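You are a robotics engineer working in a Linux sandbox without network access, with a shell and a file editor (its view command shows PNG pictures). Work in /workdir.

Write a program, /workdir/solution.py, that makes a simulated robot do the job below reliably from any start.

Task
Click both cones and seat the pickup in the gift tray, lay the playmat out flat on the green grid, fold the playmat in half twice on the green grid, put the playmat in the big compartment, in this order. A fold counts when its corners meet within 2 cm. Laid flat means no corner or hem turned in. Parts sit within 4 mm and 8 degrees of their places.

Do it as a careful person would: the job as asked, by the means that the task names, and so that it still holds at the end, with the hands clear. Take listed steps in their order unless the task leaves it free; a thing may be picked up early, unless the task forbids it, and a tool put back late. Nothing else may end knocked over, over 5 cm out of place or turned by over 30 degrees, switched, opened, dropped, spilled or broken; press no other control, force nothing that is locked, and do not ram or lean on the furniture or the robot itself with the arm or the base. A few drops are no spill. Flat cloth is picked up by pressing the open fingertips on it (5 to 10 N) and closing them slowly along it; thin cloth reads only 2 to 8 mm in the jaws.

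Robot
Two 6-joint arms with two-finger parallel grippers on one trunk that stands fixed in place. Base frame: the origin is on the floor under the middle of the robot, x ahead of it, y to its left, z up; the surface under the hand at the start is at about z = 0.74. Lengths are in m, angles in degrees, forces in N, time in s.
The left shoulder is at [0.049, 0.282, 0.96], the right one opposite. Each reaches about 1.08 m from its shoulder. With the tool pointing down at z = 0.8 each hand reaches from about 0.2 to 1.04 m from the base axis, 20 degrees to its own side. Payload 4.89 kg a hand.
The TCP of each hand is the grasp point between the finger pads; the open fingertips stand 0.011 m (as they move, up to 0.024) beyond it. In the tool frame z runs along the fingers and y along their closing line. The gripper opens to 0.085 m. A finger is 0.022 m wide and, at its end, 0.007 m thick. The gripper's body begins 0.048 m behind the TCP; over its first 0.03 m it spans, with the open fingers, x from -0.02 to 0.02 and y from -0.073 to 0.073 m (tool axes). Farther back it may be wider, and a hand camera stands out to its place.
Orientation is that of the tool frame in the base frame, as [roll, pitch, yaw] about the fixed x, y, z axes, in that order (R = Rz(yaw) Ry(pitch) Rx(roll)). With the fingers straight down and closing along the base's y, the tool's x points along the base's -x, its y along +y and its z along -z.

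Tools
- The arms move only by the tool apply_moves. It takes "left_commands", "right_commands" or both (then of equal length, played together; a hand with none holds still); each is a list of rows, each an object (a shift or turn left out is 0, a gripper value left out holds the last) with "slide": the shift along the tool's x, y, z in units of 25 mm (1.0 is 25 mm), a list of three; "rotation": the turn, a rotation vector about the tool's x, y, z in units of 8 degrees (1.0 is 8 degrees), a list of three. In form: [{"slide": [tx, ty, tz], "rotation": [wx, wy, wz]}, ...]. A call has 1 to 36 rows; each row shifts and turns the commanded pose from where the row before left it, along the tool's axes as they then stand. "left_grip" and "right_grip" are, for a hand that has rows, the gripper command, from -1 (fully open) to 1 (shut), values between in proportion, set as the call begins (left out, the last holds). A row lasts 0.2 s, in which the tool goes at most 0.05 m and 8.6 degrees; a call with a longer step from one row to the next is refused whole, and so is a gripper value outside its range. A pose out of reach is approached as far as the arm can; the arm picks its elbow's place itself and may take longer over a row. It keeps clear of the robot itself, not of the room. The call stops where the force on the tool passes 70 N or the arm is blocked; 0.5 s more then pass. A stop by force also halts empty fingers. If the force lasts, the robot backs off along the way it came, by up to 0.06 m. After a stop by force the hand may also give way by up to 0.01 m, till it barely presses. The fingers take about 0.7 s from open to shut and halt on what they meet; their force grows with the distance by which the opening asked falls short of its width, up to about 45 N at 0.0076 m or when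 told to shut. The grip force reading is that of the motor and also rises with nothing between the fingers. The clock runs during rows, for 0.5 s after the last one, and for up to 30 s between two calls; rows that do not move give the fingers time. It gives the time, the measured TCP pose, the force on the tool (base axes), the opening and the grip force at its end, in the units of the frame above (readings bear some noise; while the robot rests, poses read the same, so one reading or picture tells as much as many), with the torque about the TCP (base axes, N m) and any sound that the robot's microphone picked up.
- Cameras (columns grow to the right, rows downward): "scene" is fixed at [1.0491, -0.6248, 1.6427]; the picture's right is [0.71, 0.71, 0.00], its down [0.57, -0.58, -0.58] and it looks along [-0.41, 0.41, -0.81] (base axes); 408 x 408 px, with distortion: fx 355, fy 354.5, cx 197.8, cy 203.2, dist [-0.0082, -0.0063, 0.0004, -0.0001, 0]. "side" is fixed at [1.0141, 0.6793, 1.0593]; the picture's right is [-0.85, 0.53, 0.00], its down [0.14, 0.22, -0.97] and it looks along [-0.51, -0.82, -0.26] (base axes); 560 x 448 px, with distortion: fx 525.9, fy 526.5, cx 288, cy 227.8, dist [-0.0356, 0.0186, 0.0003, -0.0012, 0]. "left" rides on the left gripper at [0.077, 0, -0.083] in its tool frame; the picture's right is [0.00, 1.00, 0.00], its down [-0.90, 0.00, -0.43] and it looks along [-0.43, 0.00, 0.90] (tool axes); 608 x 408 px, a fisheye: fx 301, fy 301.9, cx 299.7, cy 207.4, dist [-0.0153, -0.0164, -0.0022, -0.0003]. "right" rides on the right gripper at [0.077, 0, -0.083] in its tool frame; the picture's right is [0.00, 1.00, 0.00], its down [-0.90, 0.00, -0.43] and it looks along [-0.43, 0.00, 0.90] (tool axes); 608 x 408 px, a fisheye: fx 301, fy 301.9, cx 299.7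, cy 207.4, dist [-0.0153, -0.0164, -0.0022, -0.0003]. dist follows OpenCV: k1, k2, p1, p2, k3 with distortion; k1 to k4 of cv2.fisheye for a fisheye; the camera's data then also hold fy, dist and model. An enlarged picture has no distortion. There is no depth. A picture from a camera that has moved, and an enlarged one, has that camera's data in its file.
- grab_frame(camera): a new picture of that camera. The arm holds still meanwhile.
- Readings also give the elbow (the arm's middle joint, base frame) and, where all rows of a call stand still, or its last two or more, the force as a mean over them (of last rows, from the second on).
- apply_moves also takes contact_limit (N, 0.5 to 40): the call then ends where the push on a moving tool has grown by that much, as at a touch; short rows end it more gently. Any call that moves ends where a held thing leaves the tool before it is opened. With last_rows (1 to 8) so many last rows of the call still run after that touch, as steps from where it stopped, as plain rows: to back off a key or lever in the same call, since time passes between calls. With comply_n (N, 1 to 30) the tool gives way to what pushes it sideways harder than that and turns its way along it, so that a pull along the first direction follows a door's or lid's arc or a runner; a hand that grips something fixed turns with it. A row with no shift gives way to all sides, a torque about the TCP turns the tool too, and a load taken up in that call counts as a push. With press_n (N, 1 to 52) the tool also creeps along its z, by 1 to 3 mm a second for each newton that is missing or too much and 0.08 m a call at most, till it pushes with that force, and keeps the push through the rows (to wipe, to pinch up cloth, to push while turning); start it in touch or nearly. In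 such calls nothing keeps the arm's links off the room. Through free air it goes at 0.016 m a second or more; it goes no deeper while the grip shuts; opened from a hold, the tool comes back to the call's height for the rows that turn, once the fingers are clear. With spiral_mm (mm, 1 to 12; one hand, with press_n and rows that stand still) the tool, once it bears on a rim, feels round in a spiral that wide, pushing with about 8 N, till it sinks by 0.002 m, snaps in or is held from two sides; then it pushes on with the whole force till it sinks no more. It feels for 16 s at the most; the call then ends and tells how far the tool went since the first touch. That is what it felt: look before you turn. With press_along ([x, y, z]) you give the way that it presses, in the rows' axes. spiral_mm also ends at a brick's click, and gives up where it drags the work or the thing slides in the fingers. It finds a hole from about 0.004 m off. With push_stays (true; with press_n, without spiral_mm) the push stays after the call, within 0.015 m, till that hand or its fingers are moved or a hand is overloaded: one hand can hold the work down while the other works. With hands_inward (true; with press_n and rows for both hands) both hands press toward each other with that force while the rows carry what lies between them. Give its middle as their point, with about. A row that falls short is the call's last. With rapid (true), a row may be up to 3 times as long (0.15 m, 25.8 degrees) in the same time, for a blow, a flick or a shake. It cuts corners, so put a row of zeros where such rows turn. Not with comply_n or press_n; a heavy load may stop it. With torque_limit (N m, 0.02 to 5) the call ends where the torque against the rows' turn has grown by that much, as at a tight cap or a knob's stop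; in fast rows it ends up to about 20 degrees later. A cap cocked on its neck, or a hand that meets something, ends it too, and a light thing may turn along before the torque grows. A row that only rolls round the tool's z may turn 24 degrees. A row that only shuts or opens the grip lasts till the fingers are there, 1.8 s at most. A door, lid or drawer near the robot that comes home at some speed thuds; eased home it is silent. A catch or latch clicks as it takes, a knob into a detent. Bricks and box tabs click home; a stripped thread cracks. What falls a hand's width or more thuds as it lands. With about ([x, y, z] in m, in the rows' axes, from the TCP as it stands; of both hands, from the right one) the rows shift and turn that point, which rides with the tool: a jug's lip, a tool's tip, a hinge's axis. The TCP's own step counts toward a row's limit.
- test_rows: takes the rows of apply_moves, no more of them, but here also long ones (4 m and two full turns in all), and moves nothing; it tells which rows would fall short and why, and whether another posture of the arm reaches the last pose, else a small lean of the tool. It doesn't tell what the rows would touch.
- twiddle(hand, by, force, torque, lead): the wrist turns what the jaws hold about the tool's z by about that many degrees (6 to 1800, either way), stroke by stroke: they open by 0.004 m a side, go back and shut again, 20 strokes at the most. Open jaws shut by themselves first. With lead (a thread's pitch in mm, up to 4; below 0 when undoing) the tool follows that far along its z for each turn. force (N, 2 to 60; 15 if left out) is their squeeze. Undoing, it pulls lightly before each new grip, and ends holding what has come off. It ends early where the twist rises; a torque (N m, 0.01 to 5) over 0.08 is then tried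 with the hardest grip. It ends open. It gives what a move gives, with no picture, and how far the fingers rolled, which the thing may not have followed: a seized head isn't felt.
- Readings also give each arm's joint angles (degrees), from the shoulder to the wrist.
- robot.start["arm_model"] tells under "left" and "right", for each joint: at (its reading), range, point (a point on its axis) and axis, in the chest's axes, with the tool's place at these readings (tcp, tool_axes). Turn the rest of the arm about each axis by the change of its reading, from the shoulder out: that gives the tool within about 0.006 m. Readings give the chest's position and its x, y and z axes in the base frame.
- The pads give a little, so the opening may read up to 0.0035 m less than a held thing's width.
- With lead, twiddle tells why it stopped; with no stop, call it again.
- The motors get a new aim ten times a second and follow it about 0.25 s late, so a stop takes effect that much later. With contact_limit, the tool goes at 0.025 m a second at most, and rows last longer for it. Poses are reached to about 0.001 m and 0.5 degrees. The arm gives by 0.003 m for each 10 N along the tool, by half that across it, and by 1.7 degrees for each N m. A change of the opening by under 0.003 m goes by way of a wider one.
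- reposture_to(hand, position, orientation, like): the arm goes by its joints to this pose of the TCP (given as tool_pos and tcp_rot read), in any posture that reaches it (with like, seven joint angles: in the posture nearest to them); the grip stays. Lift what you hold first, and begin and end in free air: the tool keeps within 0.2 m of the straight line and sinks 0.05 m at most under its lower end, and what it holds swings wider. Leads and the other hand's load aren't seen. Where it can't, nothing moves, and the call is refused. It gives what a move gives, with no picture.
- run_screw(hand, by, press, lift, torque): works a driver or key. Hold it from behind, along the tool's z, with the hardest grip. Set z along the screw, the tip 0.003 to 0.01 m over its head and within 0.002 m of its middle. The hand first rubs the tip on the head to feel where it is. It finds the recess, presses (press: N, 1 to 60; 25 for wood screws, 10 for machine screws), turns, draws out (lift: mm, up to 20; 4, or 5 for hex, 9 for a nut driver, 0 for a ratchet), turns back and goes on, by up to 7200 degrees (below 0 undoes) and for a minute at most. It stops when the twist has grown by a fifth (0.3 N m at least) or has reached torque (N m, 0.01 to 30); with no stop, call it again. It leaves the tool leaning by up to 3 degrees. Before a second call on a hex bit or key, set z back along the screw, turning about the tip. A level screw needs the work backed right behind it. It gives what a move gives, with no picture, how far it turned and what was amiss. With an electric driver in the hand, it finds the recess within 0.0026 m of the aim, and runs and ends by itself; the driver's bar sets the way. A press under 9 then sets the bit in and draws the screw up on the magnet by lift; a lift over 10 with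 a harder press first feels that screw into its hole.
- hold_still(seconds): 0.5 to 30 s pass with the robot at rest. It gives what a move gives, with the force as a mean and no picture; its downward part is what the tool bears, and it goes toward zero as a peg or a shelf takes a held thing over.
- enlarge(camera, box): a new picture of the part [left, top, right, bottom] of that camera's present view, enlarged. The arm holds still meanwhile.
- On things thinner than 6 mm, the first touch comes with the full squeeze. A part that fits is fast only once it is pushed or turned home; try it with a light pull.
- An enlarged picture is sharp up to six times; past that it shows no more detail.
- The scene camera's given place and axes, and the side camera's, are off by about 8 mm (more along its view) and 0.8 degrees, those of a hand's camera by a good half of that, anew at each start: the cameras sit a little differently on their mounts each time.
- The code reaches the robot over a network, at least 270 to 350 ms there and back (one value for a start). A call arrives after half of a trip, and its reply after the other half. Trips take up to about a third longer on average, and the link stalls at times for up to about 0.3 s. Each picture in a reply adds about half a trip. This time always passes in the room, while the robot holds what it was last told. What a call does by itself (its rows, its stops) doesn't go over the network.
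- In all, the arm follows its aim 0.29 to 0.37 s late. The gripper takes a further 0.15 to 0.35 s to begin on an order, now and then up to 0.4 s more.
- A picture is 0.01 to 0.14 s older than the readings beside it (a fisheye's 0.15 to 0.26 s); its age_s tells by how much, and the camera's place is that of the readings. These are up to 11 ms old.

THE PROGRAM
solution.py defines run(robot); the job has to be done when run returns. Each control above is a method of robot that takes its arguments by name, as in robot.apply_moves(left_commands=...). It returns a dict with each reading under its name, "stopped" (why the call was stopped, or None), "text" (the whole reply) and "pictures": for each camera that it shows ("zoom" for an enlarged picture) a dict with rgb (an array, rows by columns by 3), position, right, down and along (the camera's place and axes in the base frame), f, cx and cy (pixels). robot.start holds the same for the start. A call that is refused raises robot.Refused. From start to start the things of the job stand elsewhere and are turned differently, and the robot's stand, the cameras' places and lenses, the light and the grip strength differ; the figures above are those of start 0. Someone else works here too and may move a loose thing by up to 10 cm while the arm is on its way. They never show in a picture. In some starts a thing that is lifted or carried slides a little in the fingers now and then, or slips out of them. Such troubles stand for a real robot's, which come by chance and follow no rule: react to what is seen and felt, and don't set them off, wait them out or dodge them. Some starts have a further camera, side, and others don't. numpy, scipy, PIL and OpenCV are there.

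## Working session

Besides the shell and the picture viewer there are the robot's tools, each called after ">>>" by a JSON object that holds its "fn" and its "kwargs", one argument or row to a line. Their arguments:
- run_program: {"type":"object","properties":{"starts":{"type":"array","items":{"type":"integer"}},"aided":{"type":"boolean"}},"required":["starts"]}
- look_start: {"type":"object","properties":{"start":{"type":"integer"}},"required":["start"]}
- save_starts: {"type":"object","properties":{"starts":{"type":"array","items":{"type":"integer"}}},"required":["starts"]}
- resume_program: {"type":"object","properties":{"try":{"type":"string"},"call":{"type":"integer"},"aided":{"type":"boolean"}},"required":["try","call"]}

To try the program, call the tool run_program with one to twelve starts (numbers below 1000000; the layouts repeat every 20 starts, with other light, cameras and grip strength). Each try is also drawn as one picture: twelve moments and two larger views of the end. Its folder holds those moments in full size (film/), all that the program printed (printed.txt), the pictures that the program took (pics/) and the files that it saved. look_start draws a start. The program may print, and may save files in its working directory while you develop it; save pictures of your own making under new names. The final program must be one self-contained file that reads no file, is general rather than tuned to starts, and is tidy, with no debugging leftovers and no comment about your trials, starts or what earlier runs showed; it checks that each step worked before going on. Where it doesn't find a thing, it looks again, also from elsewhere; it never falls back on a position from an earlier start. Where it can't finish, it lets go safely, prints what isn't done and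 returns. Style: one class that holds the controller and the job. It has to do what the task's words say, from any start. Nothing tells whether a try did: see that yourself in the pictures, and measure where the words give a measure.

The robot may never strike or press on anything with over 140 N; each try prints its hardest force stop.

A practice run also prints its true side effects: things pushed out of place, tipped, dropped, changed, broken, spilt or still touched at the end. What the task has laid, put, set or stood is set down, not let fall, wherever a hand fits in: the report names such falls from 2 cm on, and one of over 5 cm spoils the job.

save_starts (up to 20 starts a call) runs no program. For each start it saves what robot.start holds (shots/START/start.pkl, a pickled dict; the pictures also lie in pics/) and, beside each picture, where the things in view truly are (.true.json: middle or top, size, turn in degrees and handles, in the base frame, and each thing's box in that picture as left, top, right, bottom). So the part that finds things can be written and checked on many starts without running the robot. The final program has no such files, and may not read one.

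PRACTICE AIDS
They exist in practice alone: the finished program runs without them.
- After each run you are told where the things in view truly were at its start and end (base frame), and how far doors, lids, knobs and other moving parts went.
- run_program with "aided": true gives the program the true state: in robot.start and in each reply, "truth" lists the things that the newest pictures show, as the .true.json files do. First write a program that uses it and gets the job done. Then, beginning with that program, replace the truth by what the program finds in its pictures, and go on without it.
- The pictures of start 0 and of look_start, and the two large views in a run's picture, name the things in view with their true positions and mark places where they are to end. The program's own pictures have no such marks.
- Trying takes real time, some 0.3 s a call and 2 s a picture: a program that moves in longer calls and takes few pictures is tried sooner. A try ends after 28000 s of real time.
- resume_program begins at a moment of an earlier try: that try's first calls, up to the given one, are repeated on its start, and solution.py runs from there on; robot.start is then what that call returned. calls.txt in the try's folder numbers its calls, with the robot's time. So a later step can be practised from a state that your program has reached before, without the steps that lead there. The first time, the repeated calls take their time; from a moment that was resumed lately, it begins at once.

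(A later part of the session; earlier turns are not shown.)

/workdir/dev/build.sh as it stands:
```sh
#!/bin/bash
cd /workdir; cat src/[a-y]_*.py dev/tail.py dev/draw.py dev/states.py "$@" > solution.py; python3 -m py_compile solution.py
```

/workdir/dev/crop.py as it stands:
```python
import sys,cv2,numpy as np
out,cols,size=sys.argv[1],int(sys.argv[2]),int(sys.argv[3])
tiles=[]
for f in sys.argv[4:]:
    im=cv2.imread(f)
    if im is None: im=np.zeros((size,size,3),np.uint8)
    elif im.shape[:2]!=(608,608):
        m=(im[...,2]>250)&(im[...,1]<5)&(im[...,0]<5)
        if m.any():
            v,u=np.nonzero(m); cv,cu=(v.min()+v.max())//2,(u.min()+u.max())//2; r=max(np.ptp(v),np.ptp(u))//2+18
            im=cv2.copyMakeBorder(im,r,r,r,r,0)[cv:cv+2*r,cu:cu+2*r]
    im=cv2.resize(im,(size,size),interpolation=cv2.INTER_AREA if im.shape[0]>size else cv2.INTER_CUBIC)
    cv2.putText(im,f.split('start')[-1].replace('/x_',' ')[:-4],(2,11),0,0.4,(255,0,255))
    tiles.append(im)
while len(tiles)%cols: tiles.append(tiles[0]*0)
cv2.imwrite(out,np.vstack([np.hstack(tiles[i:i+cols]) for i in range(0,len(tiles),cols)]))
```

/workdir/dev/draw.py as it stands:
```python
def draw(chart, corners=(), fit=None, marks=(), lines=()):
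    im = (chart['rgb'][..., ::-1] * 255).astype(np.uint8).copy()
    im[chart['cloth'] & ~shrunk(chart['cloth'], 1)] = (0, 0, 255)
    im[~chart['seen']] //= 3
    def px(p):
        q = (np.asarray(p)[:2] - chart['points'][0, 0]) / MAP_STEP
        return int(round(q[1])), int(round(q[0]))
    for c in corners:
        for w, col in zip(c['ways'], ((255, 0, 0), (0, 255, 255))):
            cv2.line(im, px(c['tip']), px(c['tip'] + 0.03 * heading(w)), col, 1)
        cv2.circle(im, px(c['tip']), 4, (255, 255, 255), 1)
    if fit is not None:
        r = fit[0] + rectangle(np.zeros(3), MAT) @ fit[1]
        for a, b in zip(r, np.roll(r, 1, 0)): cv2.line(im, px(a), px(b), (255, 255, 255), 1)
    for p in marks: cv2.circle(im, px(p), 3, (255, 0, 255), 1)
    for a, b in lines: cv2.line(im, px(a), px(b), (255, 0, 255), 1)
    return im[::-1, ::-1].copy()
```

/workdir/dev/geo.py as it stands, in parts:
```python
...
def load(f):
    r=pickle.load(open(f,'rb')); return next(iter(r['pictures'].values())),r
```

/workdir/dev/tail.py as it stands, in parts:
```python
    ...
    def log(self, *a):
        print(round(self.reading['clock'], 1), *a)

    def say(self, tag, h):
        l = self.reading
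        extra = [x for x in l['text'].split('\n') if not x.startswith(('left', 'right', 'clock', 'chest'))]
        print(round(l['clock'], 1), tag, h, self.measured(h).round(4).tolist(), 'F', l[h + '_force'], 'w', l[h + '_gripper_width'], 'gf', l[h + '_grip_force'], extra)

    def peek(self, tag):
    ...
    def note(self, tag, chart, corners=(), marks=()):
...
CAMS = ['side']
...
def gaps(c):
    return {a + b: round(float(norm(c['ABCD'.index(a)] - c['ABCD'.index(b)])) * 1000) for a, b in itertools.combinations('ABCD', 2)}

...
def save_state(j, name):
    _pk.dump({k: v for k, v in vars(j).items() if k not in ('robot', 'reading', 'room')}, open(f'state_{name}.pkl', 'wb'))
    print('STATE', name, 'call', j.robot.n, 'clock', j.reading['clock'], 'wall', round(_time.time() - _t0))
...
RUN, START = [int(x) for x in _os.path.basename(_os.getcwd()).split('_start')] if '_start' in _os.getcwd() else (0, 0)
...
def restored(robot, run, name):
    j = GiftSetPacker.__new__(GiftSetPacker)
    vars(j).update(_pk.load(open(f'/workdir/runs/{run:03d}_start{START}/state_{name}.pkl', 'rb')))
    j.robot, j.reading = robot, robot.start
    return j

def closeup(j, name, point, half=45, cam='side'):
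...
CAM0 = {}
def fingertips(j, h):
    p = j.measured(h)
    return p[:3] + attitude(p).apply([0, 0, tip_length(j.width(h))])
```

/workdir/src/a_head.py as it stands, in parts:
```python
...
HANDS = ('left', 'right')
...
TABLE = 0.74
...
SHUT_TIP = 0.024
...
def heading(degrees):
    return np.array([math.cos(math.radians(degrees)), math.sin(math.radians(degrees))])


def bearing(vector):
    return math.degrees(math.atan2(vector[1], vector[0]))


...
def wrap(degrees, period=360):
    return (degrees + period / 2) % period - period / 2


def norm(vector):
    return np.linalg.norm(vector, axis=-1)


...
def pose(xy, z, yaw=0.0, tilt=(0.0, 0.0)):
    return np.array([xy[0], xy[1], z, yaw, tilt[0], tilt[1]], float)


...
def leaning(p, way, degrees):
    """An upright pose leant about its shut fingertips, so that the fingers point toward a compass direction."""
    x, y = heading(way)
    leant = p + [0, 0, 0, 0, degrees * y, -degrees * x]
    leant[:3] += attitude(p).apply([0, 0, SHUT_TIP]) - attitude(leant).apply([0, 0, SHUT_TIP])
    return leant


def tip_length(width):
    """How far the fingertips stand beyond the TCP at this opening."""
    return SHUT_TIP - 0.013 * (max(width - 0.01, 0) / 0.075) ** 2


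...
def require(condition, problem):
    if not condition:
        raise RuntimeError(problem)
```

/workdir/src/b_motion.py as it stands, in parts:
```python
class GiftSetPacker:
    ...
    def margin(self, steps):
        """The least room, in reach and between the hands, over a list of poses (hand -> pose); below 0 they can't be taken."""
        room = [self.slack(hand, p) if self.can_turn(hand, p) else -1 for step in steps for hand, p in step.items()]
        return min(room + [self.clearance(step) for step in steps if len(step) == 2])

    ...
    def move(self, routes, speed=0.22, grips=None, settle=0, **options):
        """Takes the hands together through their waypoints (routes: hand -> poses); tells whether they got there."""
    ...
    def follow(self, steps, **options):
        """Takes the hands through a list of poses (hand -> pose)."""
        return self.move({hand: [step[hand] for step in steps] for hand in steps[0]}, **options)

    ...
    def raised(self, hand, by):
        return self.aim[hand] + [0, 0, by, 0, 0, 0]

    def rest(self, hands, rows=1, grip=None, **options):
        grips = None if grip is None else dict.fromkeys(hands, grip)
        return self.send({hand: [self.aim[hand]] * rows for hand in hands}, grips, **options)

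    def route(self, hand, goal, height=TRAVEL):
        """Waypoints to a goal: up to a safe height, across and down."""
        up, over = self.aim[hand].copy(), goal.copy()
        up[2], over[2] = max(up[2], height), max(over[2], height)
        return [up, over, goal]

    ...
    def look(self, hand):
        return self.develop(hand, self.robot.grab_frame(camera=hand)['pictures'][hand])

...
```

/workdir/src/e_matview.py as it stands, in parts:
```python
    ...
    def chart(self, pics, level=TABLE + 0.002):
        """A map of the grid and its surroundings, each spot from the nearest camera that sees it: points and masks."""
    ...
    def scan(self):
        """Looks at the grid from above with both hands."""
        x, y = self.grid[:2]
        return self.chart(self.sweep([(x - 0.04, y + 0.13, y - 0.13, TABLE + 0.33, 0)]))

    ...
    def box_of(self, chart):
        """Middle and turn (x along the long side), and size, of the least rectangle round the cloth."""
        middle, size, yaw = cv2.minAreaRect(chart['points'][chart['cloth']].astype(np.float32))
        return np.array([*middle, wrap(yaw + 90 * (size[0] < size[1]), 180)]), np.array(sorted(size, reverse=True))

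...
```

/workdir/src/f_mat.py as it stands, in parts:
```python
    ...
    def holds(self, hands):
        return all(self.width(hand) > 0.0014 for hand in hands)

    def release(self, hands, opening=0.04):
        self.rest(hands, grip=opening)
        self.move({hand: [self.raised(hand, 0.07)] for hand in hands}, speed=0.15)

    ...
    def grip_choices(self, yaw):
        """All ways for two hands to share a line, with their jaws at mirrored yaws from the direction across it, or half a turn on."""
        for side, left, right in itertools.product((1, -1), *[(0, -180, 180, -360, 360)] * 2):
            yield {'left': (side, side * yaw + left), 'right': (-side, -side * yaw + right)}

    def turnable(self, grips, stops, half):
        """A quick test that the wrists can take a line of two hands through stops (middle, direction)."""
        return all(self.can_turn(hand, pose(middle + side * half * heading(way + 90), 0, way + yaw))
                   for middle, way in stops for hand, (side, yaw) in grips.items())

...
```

```bash
cd /workdir; cat > dev/show.sh <<'E'
#!/bin/bash
# show.sh run_dir cols size
cd /workdir; grep -v "own_corners" runs/$1/log.txt | sed 's/ F \[[^]]*\]//; s/array//g' | cut -c1-210; python3 dev/crop.py /tmp/m.png ${2:-6} ${3:-260} runs/$1/x_*.png
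E
chmod +x dev/show.sh; dev/show.sh 035_start27
```

```text
     gaps {'AB': 333, 'AC': 450, 'AD': 289, 'BC': 290, 'BD': 440, 'CD': 344}
plan 0.02 {'left': (-1, -270), 'right': (1, -90)} 178.21627807617188 {-1: ([0.82990053, 0.0013194 ]), 1: ([ 0.82188852, -0.28510288])} {-1: ([0.49849009, 0.01020827]), 1: ([ 0.480899  , -0.27779458])}
236.9 shut 0.044 left [0.8098, -0.0128, 0.7655, -91.8983, -0.4163, -0.4865] w 0.0036 gf 5.8 []
236.9 shut 0.044 right [0.8023, -0.2701, 0.7653, 88.5995, -0.295, 0.2073] w 0.0026 gf 12.6 []
pinched {'AB': 308, 'AC': 432, 'AD': 272, 'BC': 291, 'BD': 405, 'CD': 314} [[810, 3, 6], [502, 2, 3], [491, -289, 1], [803, -268, 33]]
     gaps {'AB': 207, 'AC': 371, 'AD': 276, 'BC': 292, 'BD': 344, 'CD': 231}
     gaps {'AB': 207, 'AC': 371, 'AD': 276, 'BC': 292, 'BD': 344, 'CD': 231}
moved {-1: ([  7., -10.]), 1: ([  9., -11.])}
tips at {'left': ([540., -16., 746.]), 'right': ([ 524., -275.,  748.])}
laid {'AB': 36, 'AC': 296, 'AD': 274, 'BC': 295, 'BD': 277, 'CD': 54} [[541, -1, 3], [505, 2, 4], [486, -292, 1], [525, -273, 33]]
open {'AB': 43, 'AC': 298, 'AD': 275, 'BC': 295, 'BD': 279, 'CD': 61} [[548, -1, 4], [505, 2, 4], [486, -292, 1], [533, -274, 35]]
stroked {'AB': 15, 'AC': 293, 'AD': 266, 'BC': 294, 'BD': 266, 'CD': 29} [[517, 0, 2], [502, 2, 1], [479, -291, 1], [477, -263, 6]]
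     gaps {'AB': 17, 'AC': 294, 'AD': 263, 'BC': 294, 'BD': 263, 'CD': 32}
STATE fold1 call 23 clock 260.9 wall 617
plan -0.055 {'left': (1, -90), 'right': (-1, -90)} 86.78194427490234 {-1: ([ 0.64234952, -0.31486356]), 1: ([ 0.48114745, -0.29004824])} {-1: ([ 0.65367482, -0.01363046]), 1: ([0.50386635, 0.00064425])}
no hold
STATE fold2 call 26 clock 270.1 wall 627
wall 627 Tue Dec 22 17:43:48 2026
```

View /tmp/m.png

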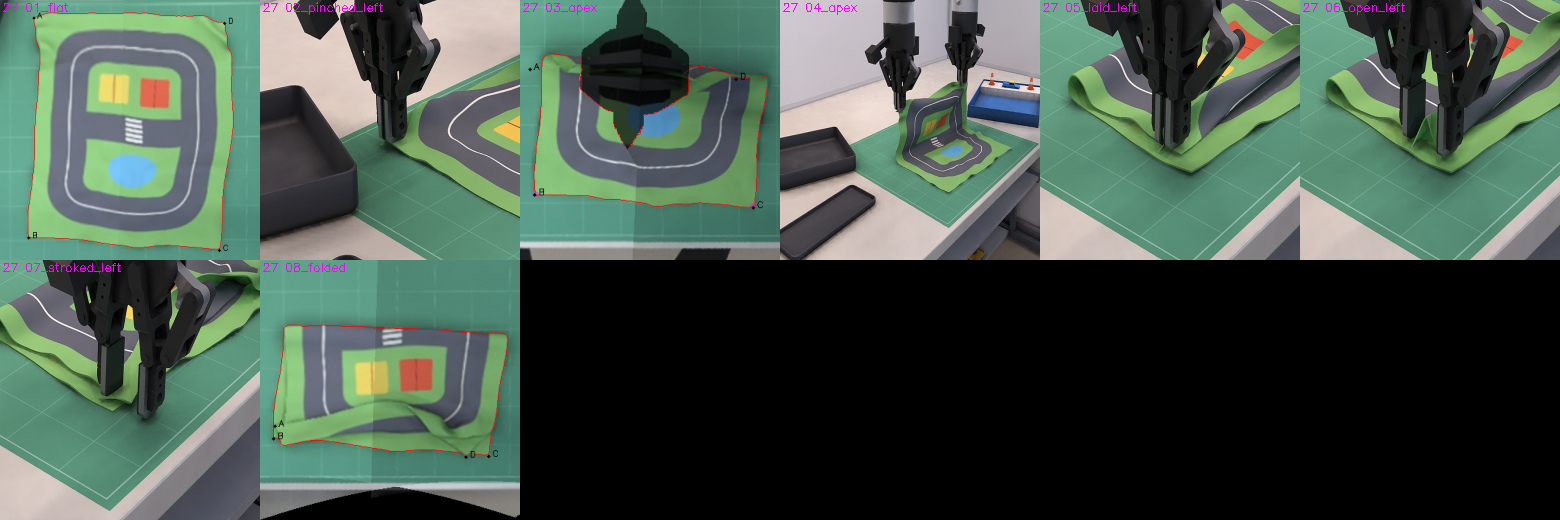

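```bash
cd /workdir
cat > dev/e30.py <<'E'
def lower_tips(j, chart, way, middle):
    rim = chart['rim']
    return {side: rim[(rim @ heading(way + 40 * side)).argmax()] for side in (1, -1)}

def hold_poses(j, grips, points, way, height, splay):
    return {hand: leaning(pose(points[side], TABLE + SHUT_TIP + height, way + yaw), way - 90 * side, splay) for hand, (side, yaw) in grips.items()}

def flip_fold(j, chart, length, finals, P):
    frame, size = j.box_of(chart)
    opening, inset, splay = P['opening'], P['inset'], P['splay']
    plans = []
    for way in frame[2] + np.array([0, 180, -180]):
        tips = j.tips(chart, np.r_[frame[:2], way], size)
        points = {side: tip - (opening / 2 - P['off']) * heading(way) - side * inset * heading(way + 90) for side, tip in ((-1, tips[1]), (1, tips[2]))}
        middle, half = (points[1] + points[-1]) / 2, norm(points[1] - points[-1]) / 2
        for rank, (final, centre) in enumerate(finals):
            final = way + wrap(final - way)
            if abs(final - way) > 115: continue
            hem = centre + length / 4 * heading(final)
            hang = length - opening + 0.004
            for grips in j.grip_choices(90):
                if not j.turnable(grips, [(middle, way), (hem, final)], half): continue
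                def at(middle, way, height):
                    return hold_poses(j, grips, {s: middle + s * half * heading(way + 90) for s in (1, -1)}, way, height, splay)
                take = hold_poses(j, grips, points, way, 0, splay)
                lift = [at(middle - 0.01 * heading(way), way, 0.04), at(middle - 0.3 * hang * heading(way), way, 0.65 * hang)]
                count = 2 + int(abs(final - way) / 20)
                lift += [at(m, w, hang + 0.025) for m, w in zip(np.linspace(middle - 0.5 * hang * heading(way), hem + P['drag'] * heading(final), count), np.linspace(way, final, count))]
                back = length / 2 + P['beyond']
                down = [at(hem + (P['drag'] - 0.03) * heading(final), final, hang - 0.005), at(hem - back * heading(final), final, hang - length / 2 + P['extra'])]
                m = j.margin([take, *lift, *down, at(hem - 0.03 * heading(final), final, 0)])
                if m > 0:
                    plans.append((rank, abs(final - way), -round(min(m, 0.02), 3), len(plans), grips, take, lift, down, final, half, hem))
    require(plans, 'no plan')
    rank, _, m, _, grips, take, lift, down, way, half, hem = min(plans)
    print('plan', rank, m, grips, way, half, {h: p.round(3) for h, p in take.items()})
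    if not pinch3(j, take, opening, P['force']):
        print('no hold'); j.release(HANDS); return
    def shots(name):
        for hand in P.get('watch', HANDS):
            c = closeup(j, f'{name}_{hand}', fingertips(j, hand) + [0, 0, 0.01], 55)
        print(name, gaps(c), ((c - [0, 0, TABLE]) * 1000).round().astype(int).tolist())
    shots('pinched')
    j.follow(lift, speed=0.18, settle=2)
    j.peek('hang')
    j.follow(down, speed=0.13, settle=2)
    ch = j.chart([j.look(hand) for hand in HANDS])
    seen = lower_tips(j, ch, way, hem)
    j.note('apex', ch, marks=seen.values())
    j.peek('apex')
    print('seen', seen, 'hem', hem)
    way = way + wrap(bearing(seen[1] - seen[-1]) - 90 - way)
    end = (seen[1] + seen[-1]) / 2 - P['reach'] * heading(way)
    half = min(half, norm(seen[1] - seen[-1]) / 2 - inset) + P['taut']
    start, height = (down[-1]['left'][:2] + down[-1]['right'][:2]) / 2, down[-1]['left'][2] - TABLE - SHUT_TIP
    def at(middle, height):
        return hold_poses(j, grips, {s: middle + s * half * heading(way + 90) for s in (1, -1)}, way, height, splay)
    j.follow([at(start + s * (end - start), P['level'] + h * (height - P['level'])) for s, h in ((0.3, 0.97), (0.65, 0.7), (0.93, 0.28), (1, 0))], speed=0.1, settle=2)
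    print('tips at', {h: (fingertips(j, h) * 1000).round() for h in HANDS})
    shots('laid')
    j.rest(HANDS, grip=P['open'])
    shots('open')
    j.move({hand: [j.raised(hand, 0.07)] for hand in HANDS}, speed=0.1)
    ch = j.scan()
    j.note('folded', ch)
    j.peek('folded')
    return ch

def pinch3(j, goals, opening, force):
    def low(p, h): return p + [0, 0, h + tip_length(opening) - SHUT_TIP + 0.011 * math.sin(math.radians(norm(p[4:]))), 0, 0, 0]
    j.move({hand: j.route(hand, low(p, 0.03), TABLE + 0.09) for hand, p in goals.items()}, grips=dict.fromkeys(goals, opening), speed=0.18, settle=2)
    j.move({hand: [low(p, 0.002)] for hand, p in goals.items()}, speed=0.06)
    j.rest(goals, 2, press_n=force)
    j.rest(goals, grip=0, press_n=force)
    for hand in goals: j.say('shut %.3f' % opening, hand)
    j.move({hand: [j.raised(hand, 0.01)] for hand in goals}, speed=0.05)
    return j.holds(goals)

@logged
def run(robot):
    global CAMS
    CAM0.update(_pk.load(open(f'/workdir/runs/034_start{START}/cam0.pkl', 'rb')))
    j = restored(robot, 34, 'scan1')
    ch = j.scan()
    x, y = j.grid[:2]
    P = dict(opening=0.044, off=0.002, inset=0.014, reach=0.03, level=0.007, force=7, open=0.044, watch=['left'], splay=0, drag=0.05, beyond=0.01, extra=0.0, taut=0.002)
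    ch = flip_fold(j, ch, 0.35, [(180, np.array([x - 0.04, y + 0.0]))], P)
    save_state(j, 'fold1')
    P.update(level=0.011, force=9, watch=HANDS, splay=8)
    flip_fold(j, ch, 0.3, [(w, np.array([x - 0.04, y + 0.03])) for w in (0, 180, 90, -90)], P)
    save_state(j, 'fold2')
E
dev/build.sh dev/e30.py
```

```text
(no output)
```

>>> {"fn": "resume_program", "kwargs": {
  "try": "034_start27",
  "call": 108,
  "aided": true
}}

```text
start 27: the program ran to its end; ended at 310 s after 48 calls; force stops 0; side effects: none; picture: runs/036_start27/film.png
truly, at the start (base frame, m): gift tray middle [0.651, -0.385, 0.76], turned 20.0 degrees; mini pickup middle [0.582, -0.022, 0.753], turned -90.0 degrees; traffic cone middle [0.669, -0.146, 0.76], turned -173.0 degrees; traffic cone middle [0.611, -0.144, 0.76], turned -142.0 degrees; playmat middle [0.863, 0.142, 0.76], its own corners [[0.829, 0.255, 0.745], [0.784, 0.082, 0.746], [0.898, 0.028, 0.778], [0.952, 0.21, 0.745]], 29% lying open; green grid top [0.65, -0.14, 0.74], turned 90.0 degrees; big compartment top [0.638, -0.349, 0.744], turned 20.0 degrees; toy tray middle [0.64, 0.241, 0.746], turned -86.0 degrees; red plug middle [0.595, 0.433, 0.746], turned 0.0 degrees; mat tray middle [0.863, 0.145, 0.757], turned -110.0 degrees; green plug middle [0.645, 0.458, 0.746], turned 0.0 degrees; yellow plug middle [0.495, 0.428, 0.746], turned 0.0 degrees; black plug middle [0.545, 0.475, 0.746], turned 0.0 degrees; supply switch middle [0.79, 0.52, 0.815], turned to -12.0 degrees (shut -12.0, open 12.0)
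truly, at the end (base frame, m): gift tray middle [0.651, -0.573, 0.76], turned 21.0 degrees; mini pickup middle [0.691, -0.68, 0.775], turned 21.0 degrees; traffic cone middle [0.618, -0.707, 0.79], turned -171.0 degrees; traffic cone middle [0.764, -0.652, 0.79], turned -141.0 degrees; playmat middle [0.649, -0.11, 0.746], its own corners [[0.692, -0.023, 0.743], [0.702, -0.055, 0.75], [0.698, -0.012, 0.752], [0.729, -0.047, 0.743]], 28% lying open; green grid top [0.65, -0.14, 0.74], turned 90.0 degrees; big compartment top [0.637, -0.537, 0.744], turned 21.0 degrees; toy tray middle [0.64, 0.241, 0.746], turned -86.0 degrees; mat tray middle [0.861, 0.139, 0.757], turned -110.0 degrees
truly, parts that move: supply switch turns from -12 (shut) to 12 (open) degrees: -12 at the start, -12 to -12 on the way, -12 at the end
```

```bash
cd /workdir; dev/show.sh 036_start27
```

```text
plan 0 -0.02 {'left': (-1, -90), 'right': (1, -90)} 180.0 0.13022736005764032 {'left': ([ 0.518, -0.005,  0.764, 88.222,  0.   ,  0.   ]), 'right': ([ 0.5  , -0.264,  0.764, 88.222,  0.   ,  0.   ])}
237.1 shut 0.044 left [0.5178, -0.0053, 0.7658, 88.4004, -0.1139, -0.497] w 0.0081 gf 8.4 []
237.1 shut 0.044 right [0.5008, -0.2642, 0.7655, 88.401, -0.311, -0.3915] w 0.0024 gf 41.9 []
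pinched {'AB': 317, 'AC': 432, 'AD': 288, 'BC': 270, 'BD': 407, 'CD': 309} [[823, 8, 1], [506, -9, 1], [500, -279, 9], [809, -280, 1]]
     gaps {'AB': 304, 'AC': 442, 'AD': 286, 'BC': 272, 'BD': 398, 'CD': 326}
     gaps {'AB': 243, 'AC': 397, 'AD': 280, 'BC': 269, 'BD': 351, 'CD': 268}
     gaps {'AB': 243, 'AC': 397, 'AD': 280, 'BC': 269, 'BD': 351, 'CD': 268}
seen {1: ([ 0.47817338, -0.25805503]), -1: ([0.48266202, 0.02332789])} hem [ 0.52301699 -0.14006003]
tips at {'left': ([513.,  10., 749.]), 'right': ([ 510., -247.,  750.])}
laid {'AB': 30, 'AC': 287, 'AD': 281, 'BC': 266, 'BD': 263, 'CD': 38} [[481, 25, 9], [503, 5, 3], [510, -261, 10], [473, -256, 1]]
open {'AB': 28, 'AC': 287, 'AD': 285, 'BC': 268, 'BD': 266, 'CD': 20} [[481, 26, 6], [500, 6, 3], [491, -261, 19], [475, -259, 8]]
     gaps {'AB': 28, 'AC': 287, 'AD': 285, 'BC': 268, 'BD': 266, 'CD': 19}
     gaps {'AB': 28, 'AC': 287, 'AD': 285, 'BC': 268, 'BD': 266, 'CD': 19}
STATE fold1 call 24 clock 265.6 wall 202
plan 0 -0.008 {'left': (1, -90), 'right': (-1, -90)} 0.0 0.07190214529838974 {'left': ([ 0.491,  0.005,  0.764, -2.802, -0.391, -7.99 ]), 'right': ([ 0.641,  0.   ,  0.764, -2.802,  0.391,  7.99 ])}
278.2 shut 0.044 left [0.4921, 0.0034, 0.7677, -3.0, -0.4292, -8.1888] w 0.0059 gf 25.4 []
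278.2 shut 0.044 right [0.6434, 0.0001, 0.7665, -2.9933, 0.3028, 7.6947] w 0.0044 gf 25.4 []
pinched {'AB': 31, 'AC': 252, 'AD': 255, 'BC': 252, 'BD': 256, 'CD': 7} [[479, 5, 9], [508, 4, 20], [487, -247, 5], [482, -250, 1]]
     gaps {'AB': 30, 'AC': 255, 'AD': 270, 'BC': 269, 'BD': 281, 'CD': 31}
     gaps {'AB': 30, 'AC': 201, 'AD': 231, 'BC': 211, 'BD': 236, 'CD': 45}
     gaps {'AB': 30, 'AC': 201, 'AD': 231, 'BC': 211, 'BD': 236, 'CD': 45}
seen {1: ([ 0.70759763, -0.01601469]), -1: ([ 0.73042621, -0.20092159])} hem [ 0.68551699 -0.11006003]
tips at {'left': ([683., -39., 750.]), 'right': ([ 698., -187.,  754.])}
laid {'AB': 31, 'AC': 20, 'AD': 53, 'BC': 43, 'BD': 48, 'CD': 48} [[682, -25, 9], [686, -53, 21], [698, -13, 13], [730, -47, 3]]
open {'AB': 34, 'AC': 15, 'AD': 44, 'BC': 43, 'BD': 29, 'CD': 48} [[692, -23, 3], [702, -55, 10], [698, -12, 12], [729, -47, 3]]
     gaps {'AB': 34, 'AC': 15, 'AD': 44, 'BC': 43, 'BD': 29, 'CD': 48}
     gaps {'AB': 34, 'AC': 15, 'AD': 44, 'BC': 43, 'BD': 29, 'CD': 48}
STATE fold2 call 48 clock 307.6 wall 397
wall 397 Tue Dec 22 17:54:53 2026
```

View /tmp/m.png

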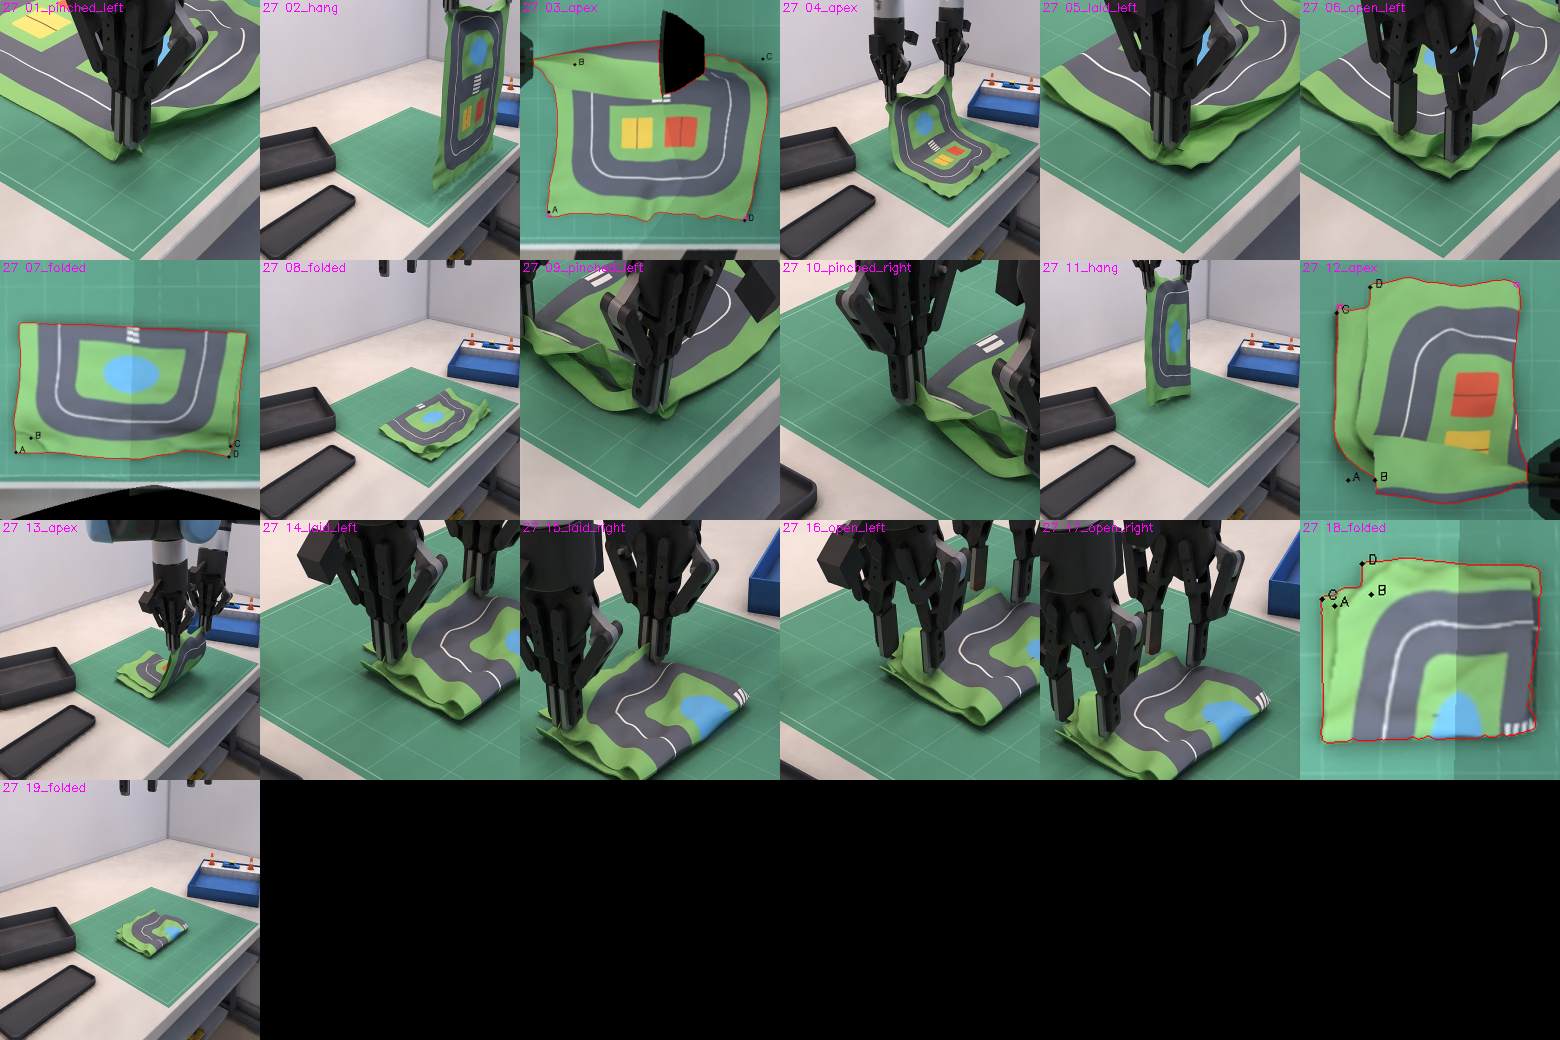

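```bash
cd /workdir; wc -l src/*.py dev/*.py
```

```text
   317 src/a_head.py
   240 src/b_motion.py
   199 src/c_survey.py
   366 src/d_parts.py
    93 src/e_matview.py
   311 src/f_mat.py
   121 dev/base.py
     7 dev/cam0.py
    16 dev/crop.py
    17 dev/draw.py
    18 dev/e1.py
    20 dev/e10.py
    18 dev/e11.py
    19 dev/e12.py
    17 dev/e13.py
    22 dev/e14.py
     9 dev/e15.py
    19 dev/e16.py
     5 dev/e17.py
    18 dev/e18.py
    24 dev/e19.py
    20 dev/e2.py
    29 dev/e20.py
    26 dev/e21.py
    41 dev/e22.py
    19 dev/e23.py
    19 dev/e24.py
    14 dev/e25.py
    23 dev/e26.py
    34 dev/e27.py
    74 dev/e28.py
    74 dev/e29.py
    16 dev/e3.py
    91 dev/e30.py
     5 dev/e4.py
    19 dev/e5.py
    14 dev/e6.py
    20 dev/e7.py
    15 dev/e8.py
    10 dev/e9.py
    38 dev/geo.py
    25 dev/mkstate.py
    12 dev/mont.py
    12 dev/off.py
    10 dev/states.py
    12 dev/summ.py
    13 dev/summ2.py
     7 dev/t1.py
    12 dev/t10.py
    13 dev/t11.py
     6 dev/t12.py
    20 dev/t13.py
    15 dev/t14.py
    17 dev/t15.py
    12 dev/t16.py
    17 dev/t17.py
    54 dev/t2.py
    31 dev/t3.py
    17 dev/t4.py
    10 dev/t5.py
    14 dev/t6.py
    17 dev/t7.py
    14 dev/t8.py
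    18 dev/t9.py
   174 dev/tail.py
  3029 total
```

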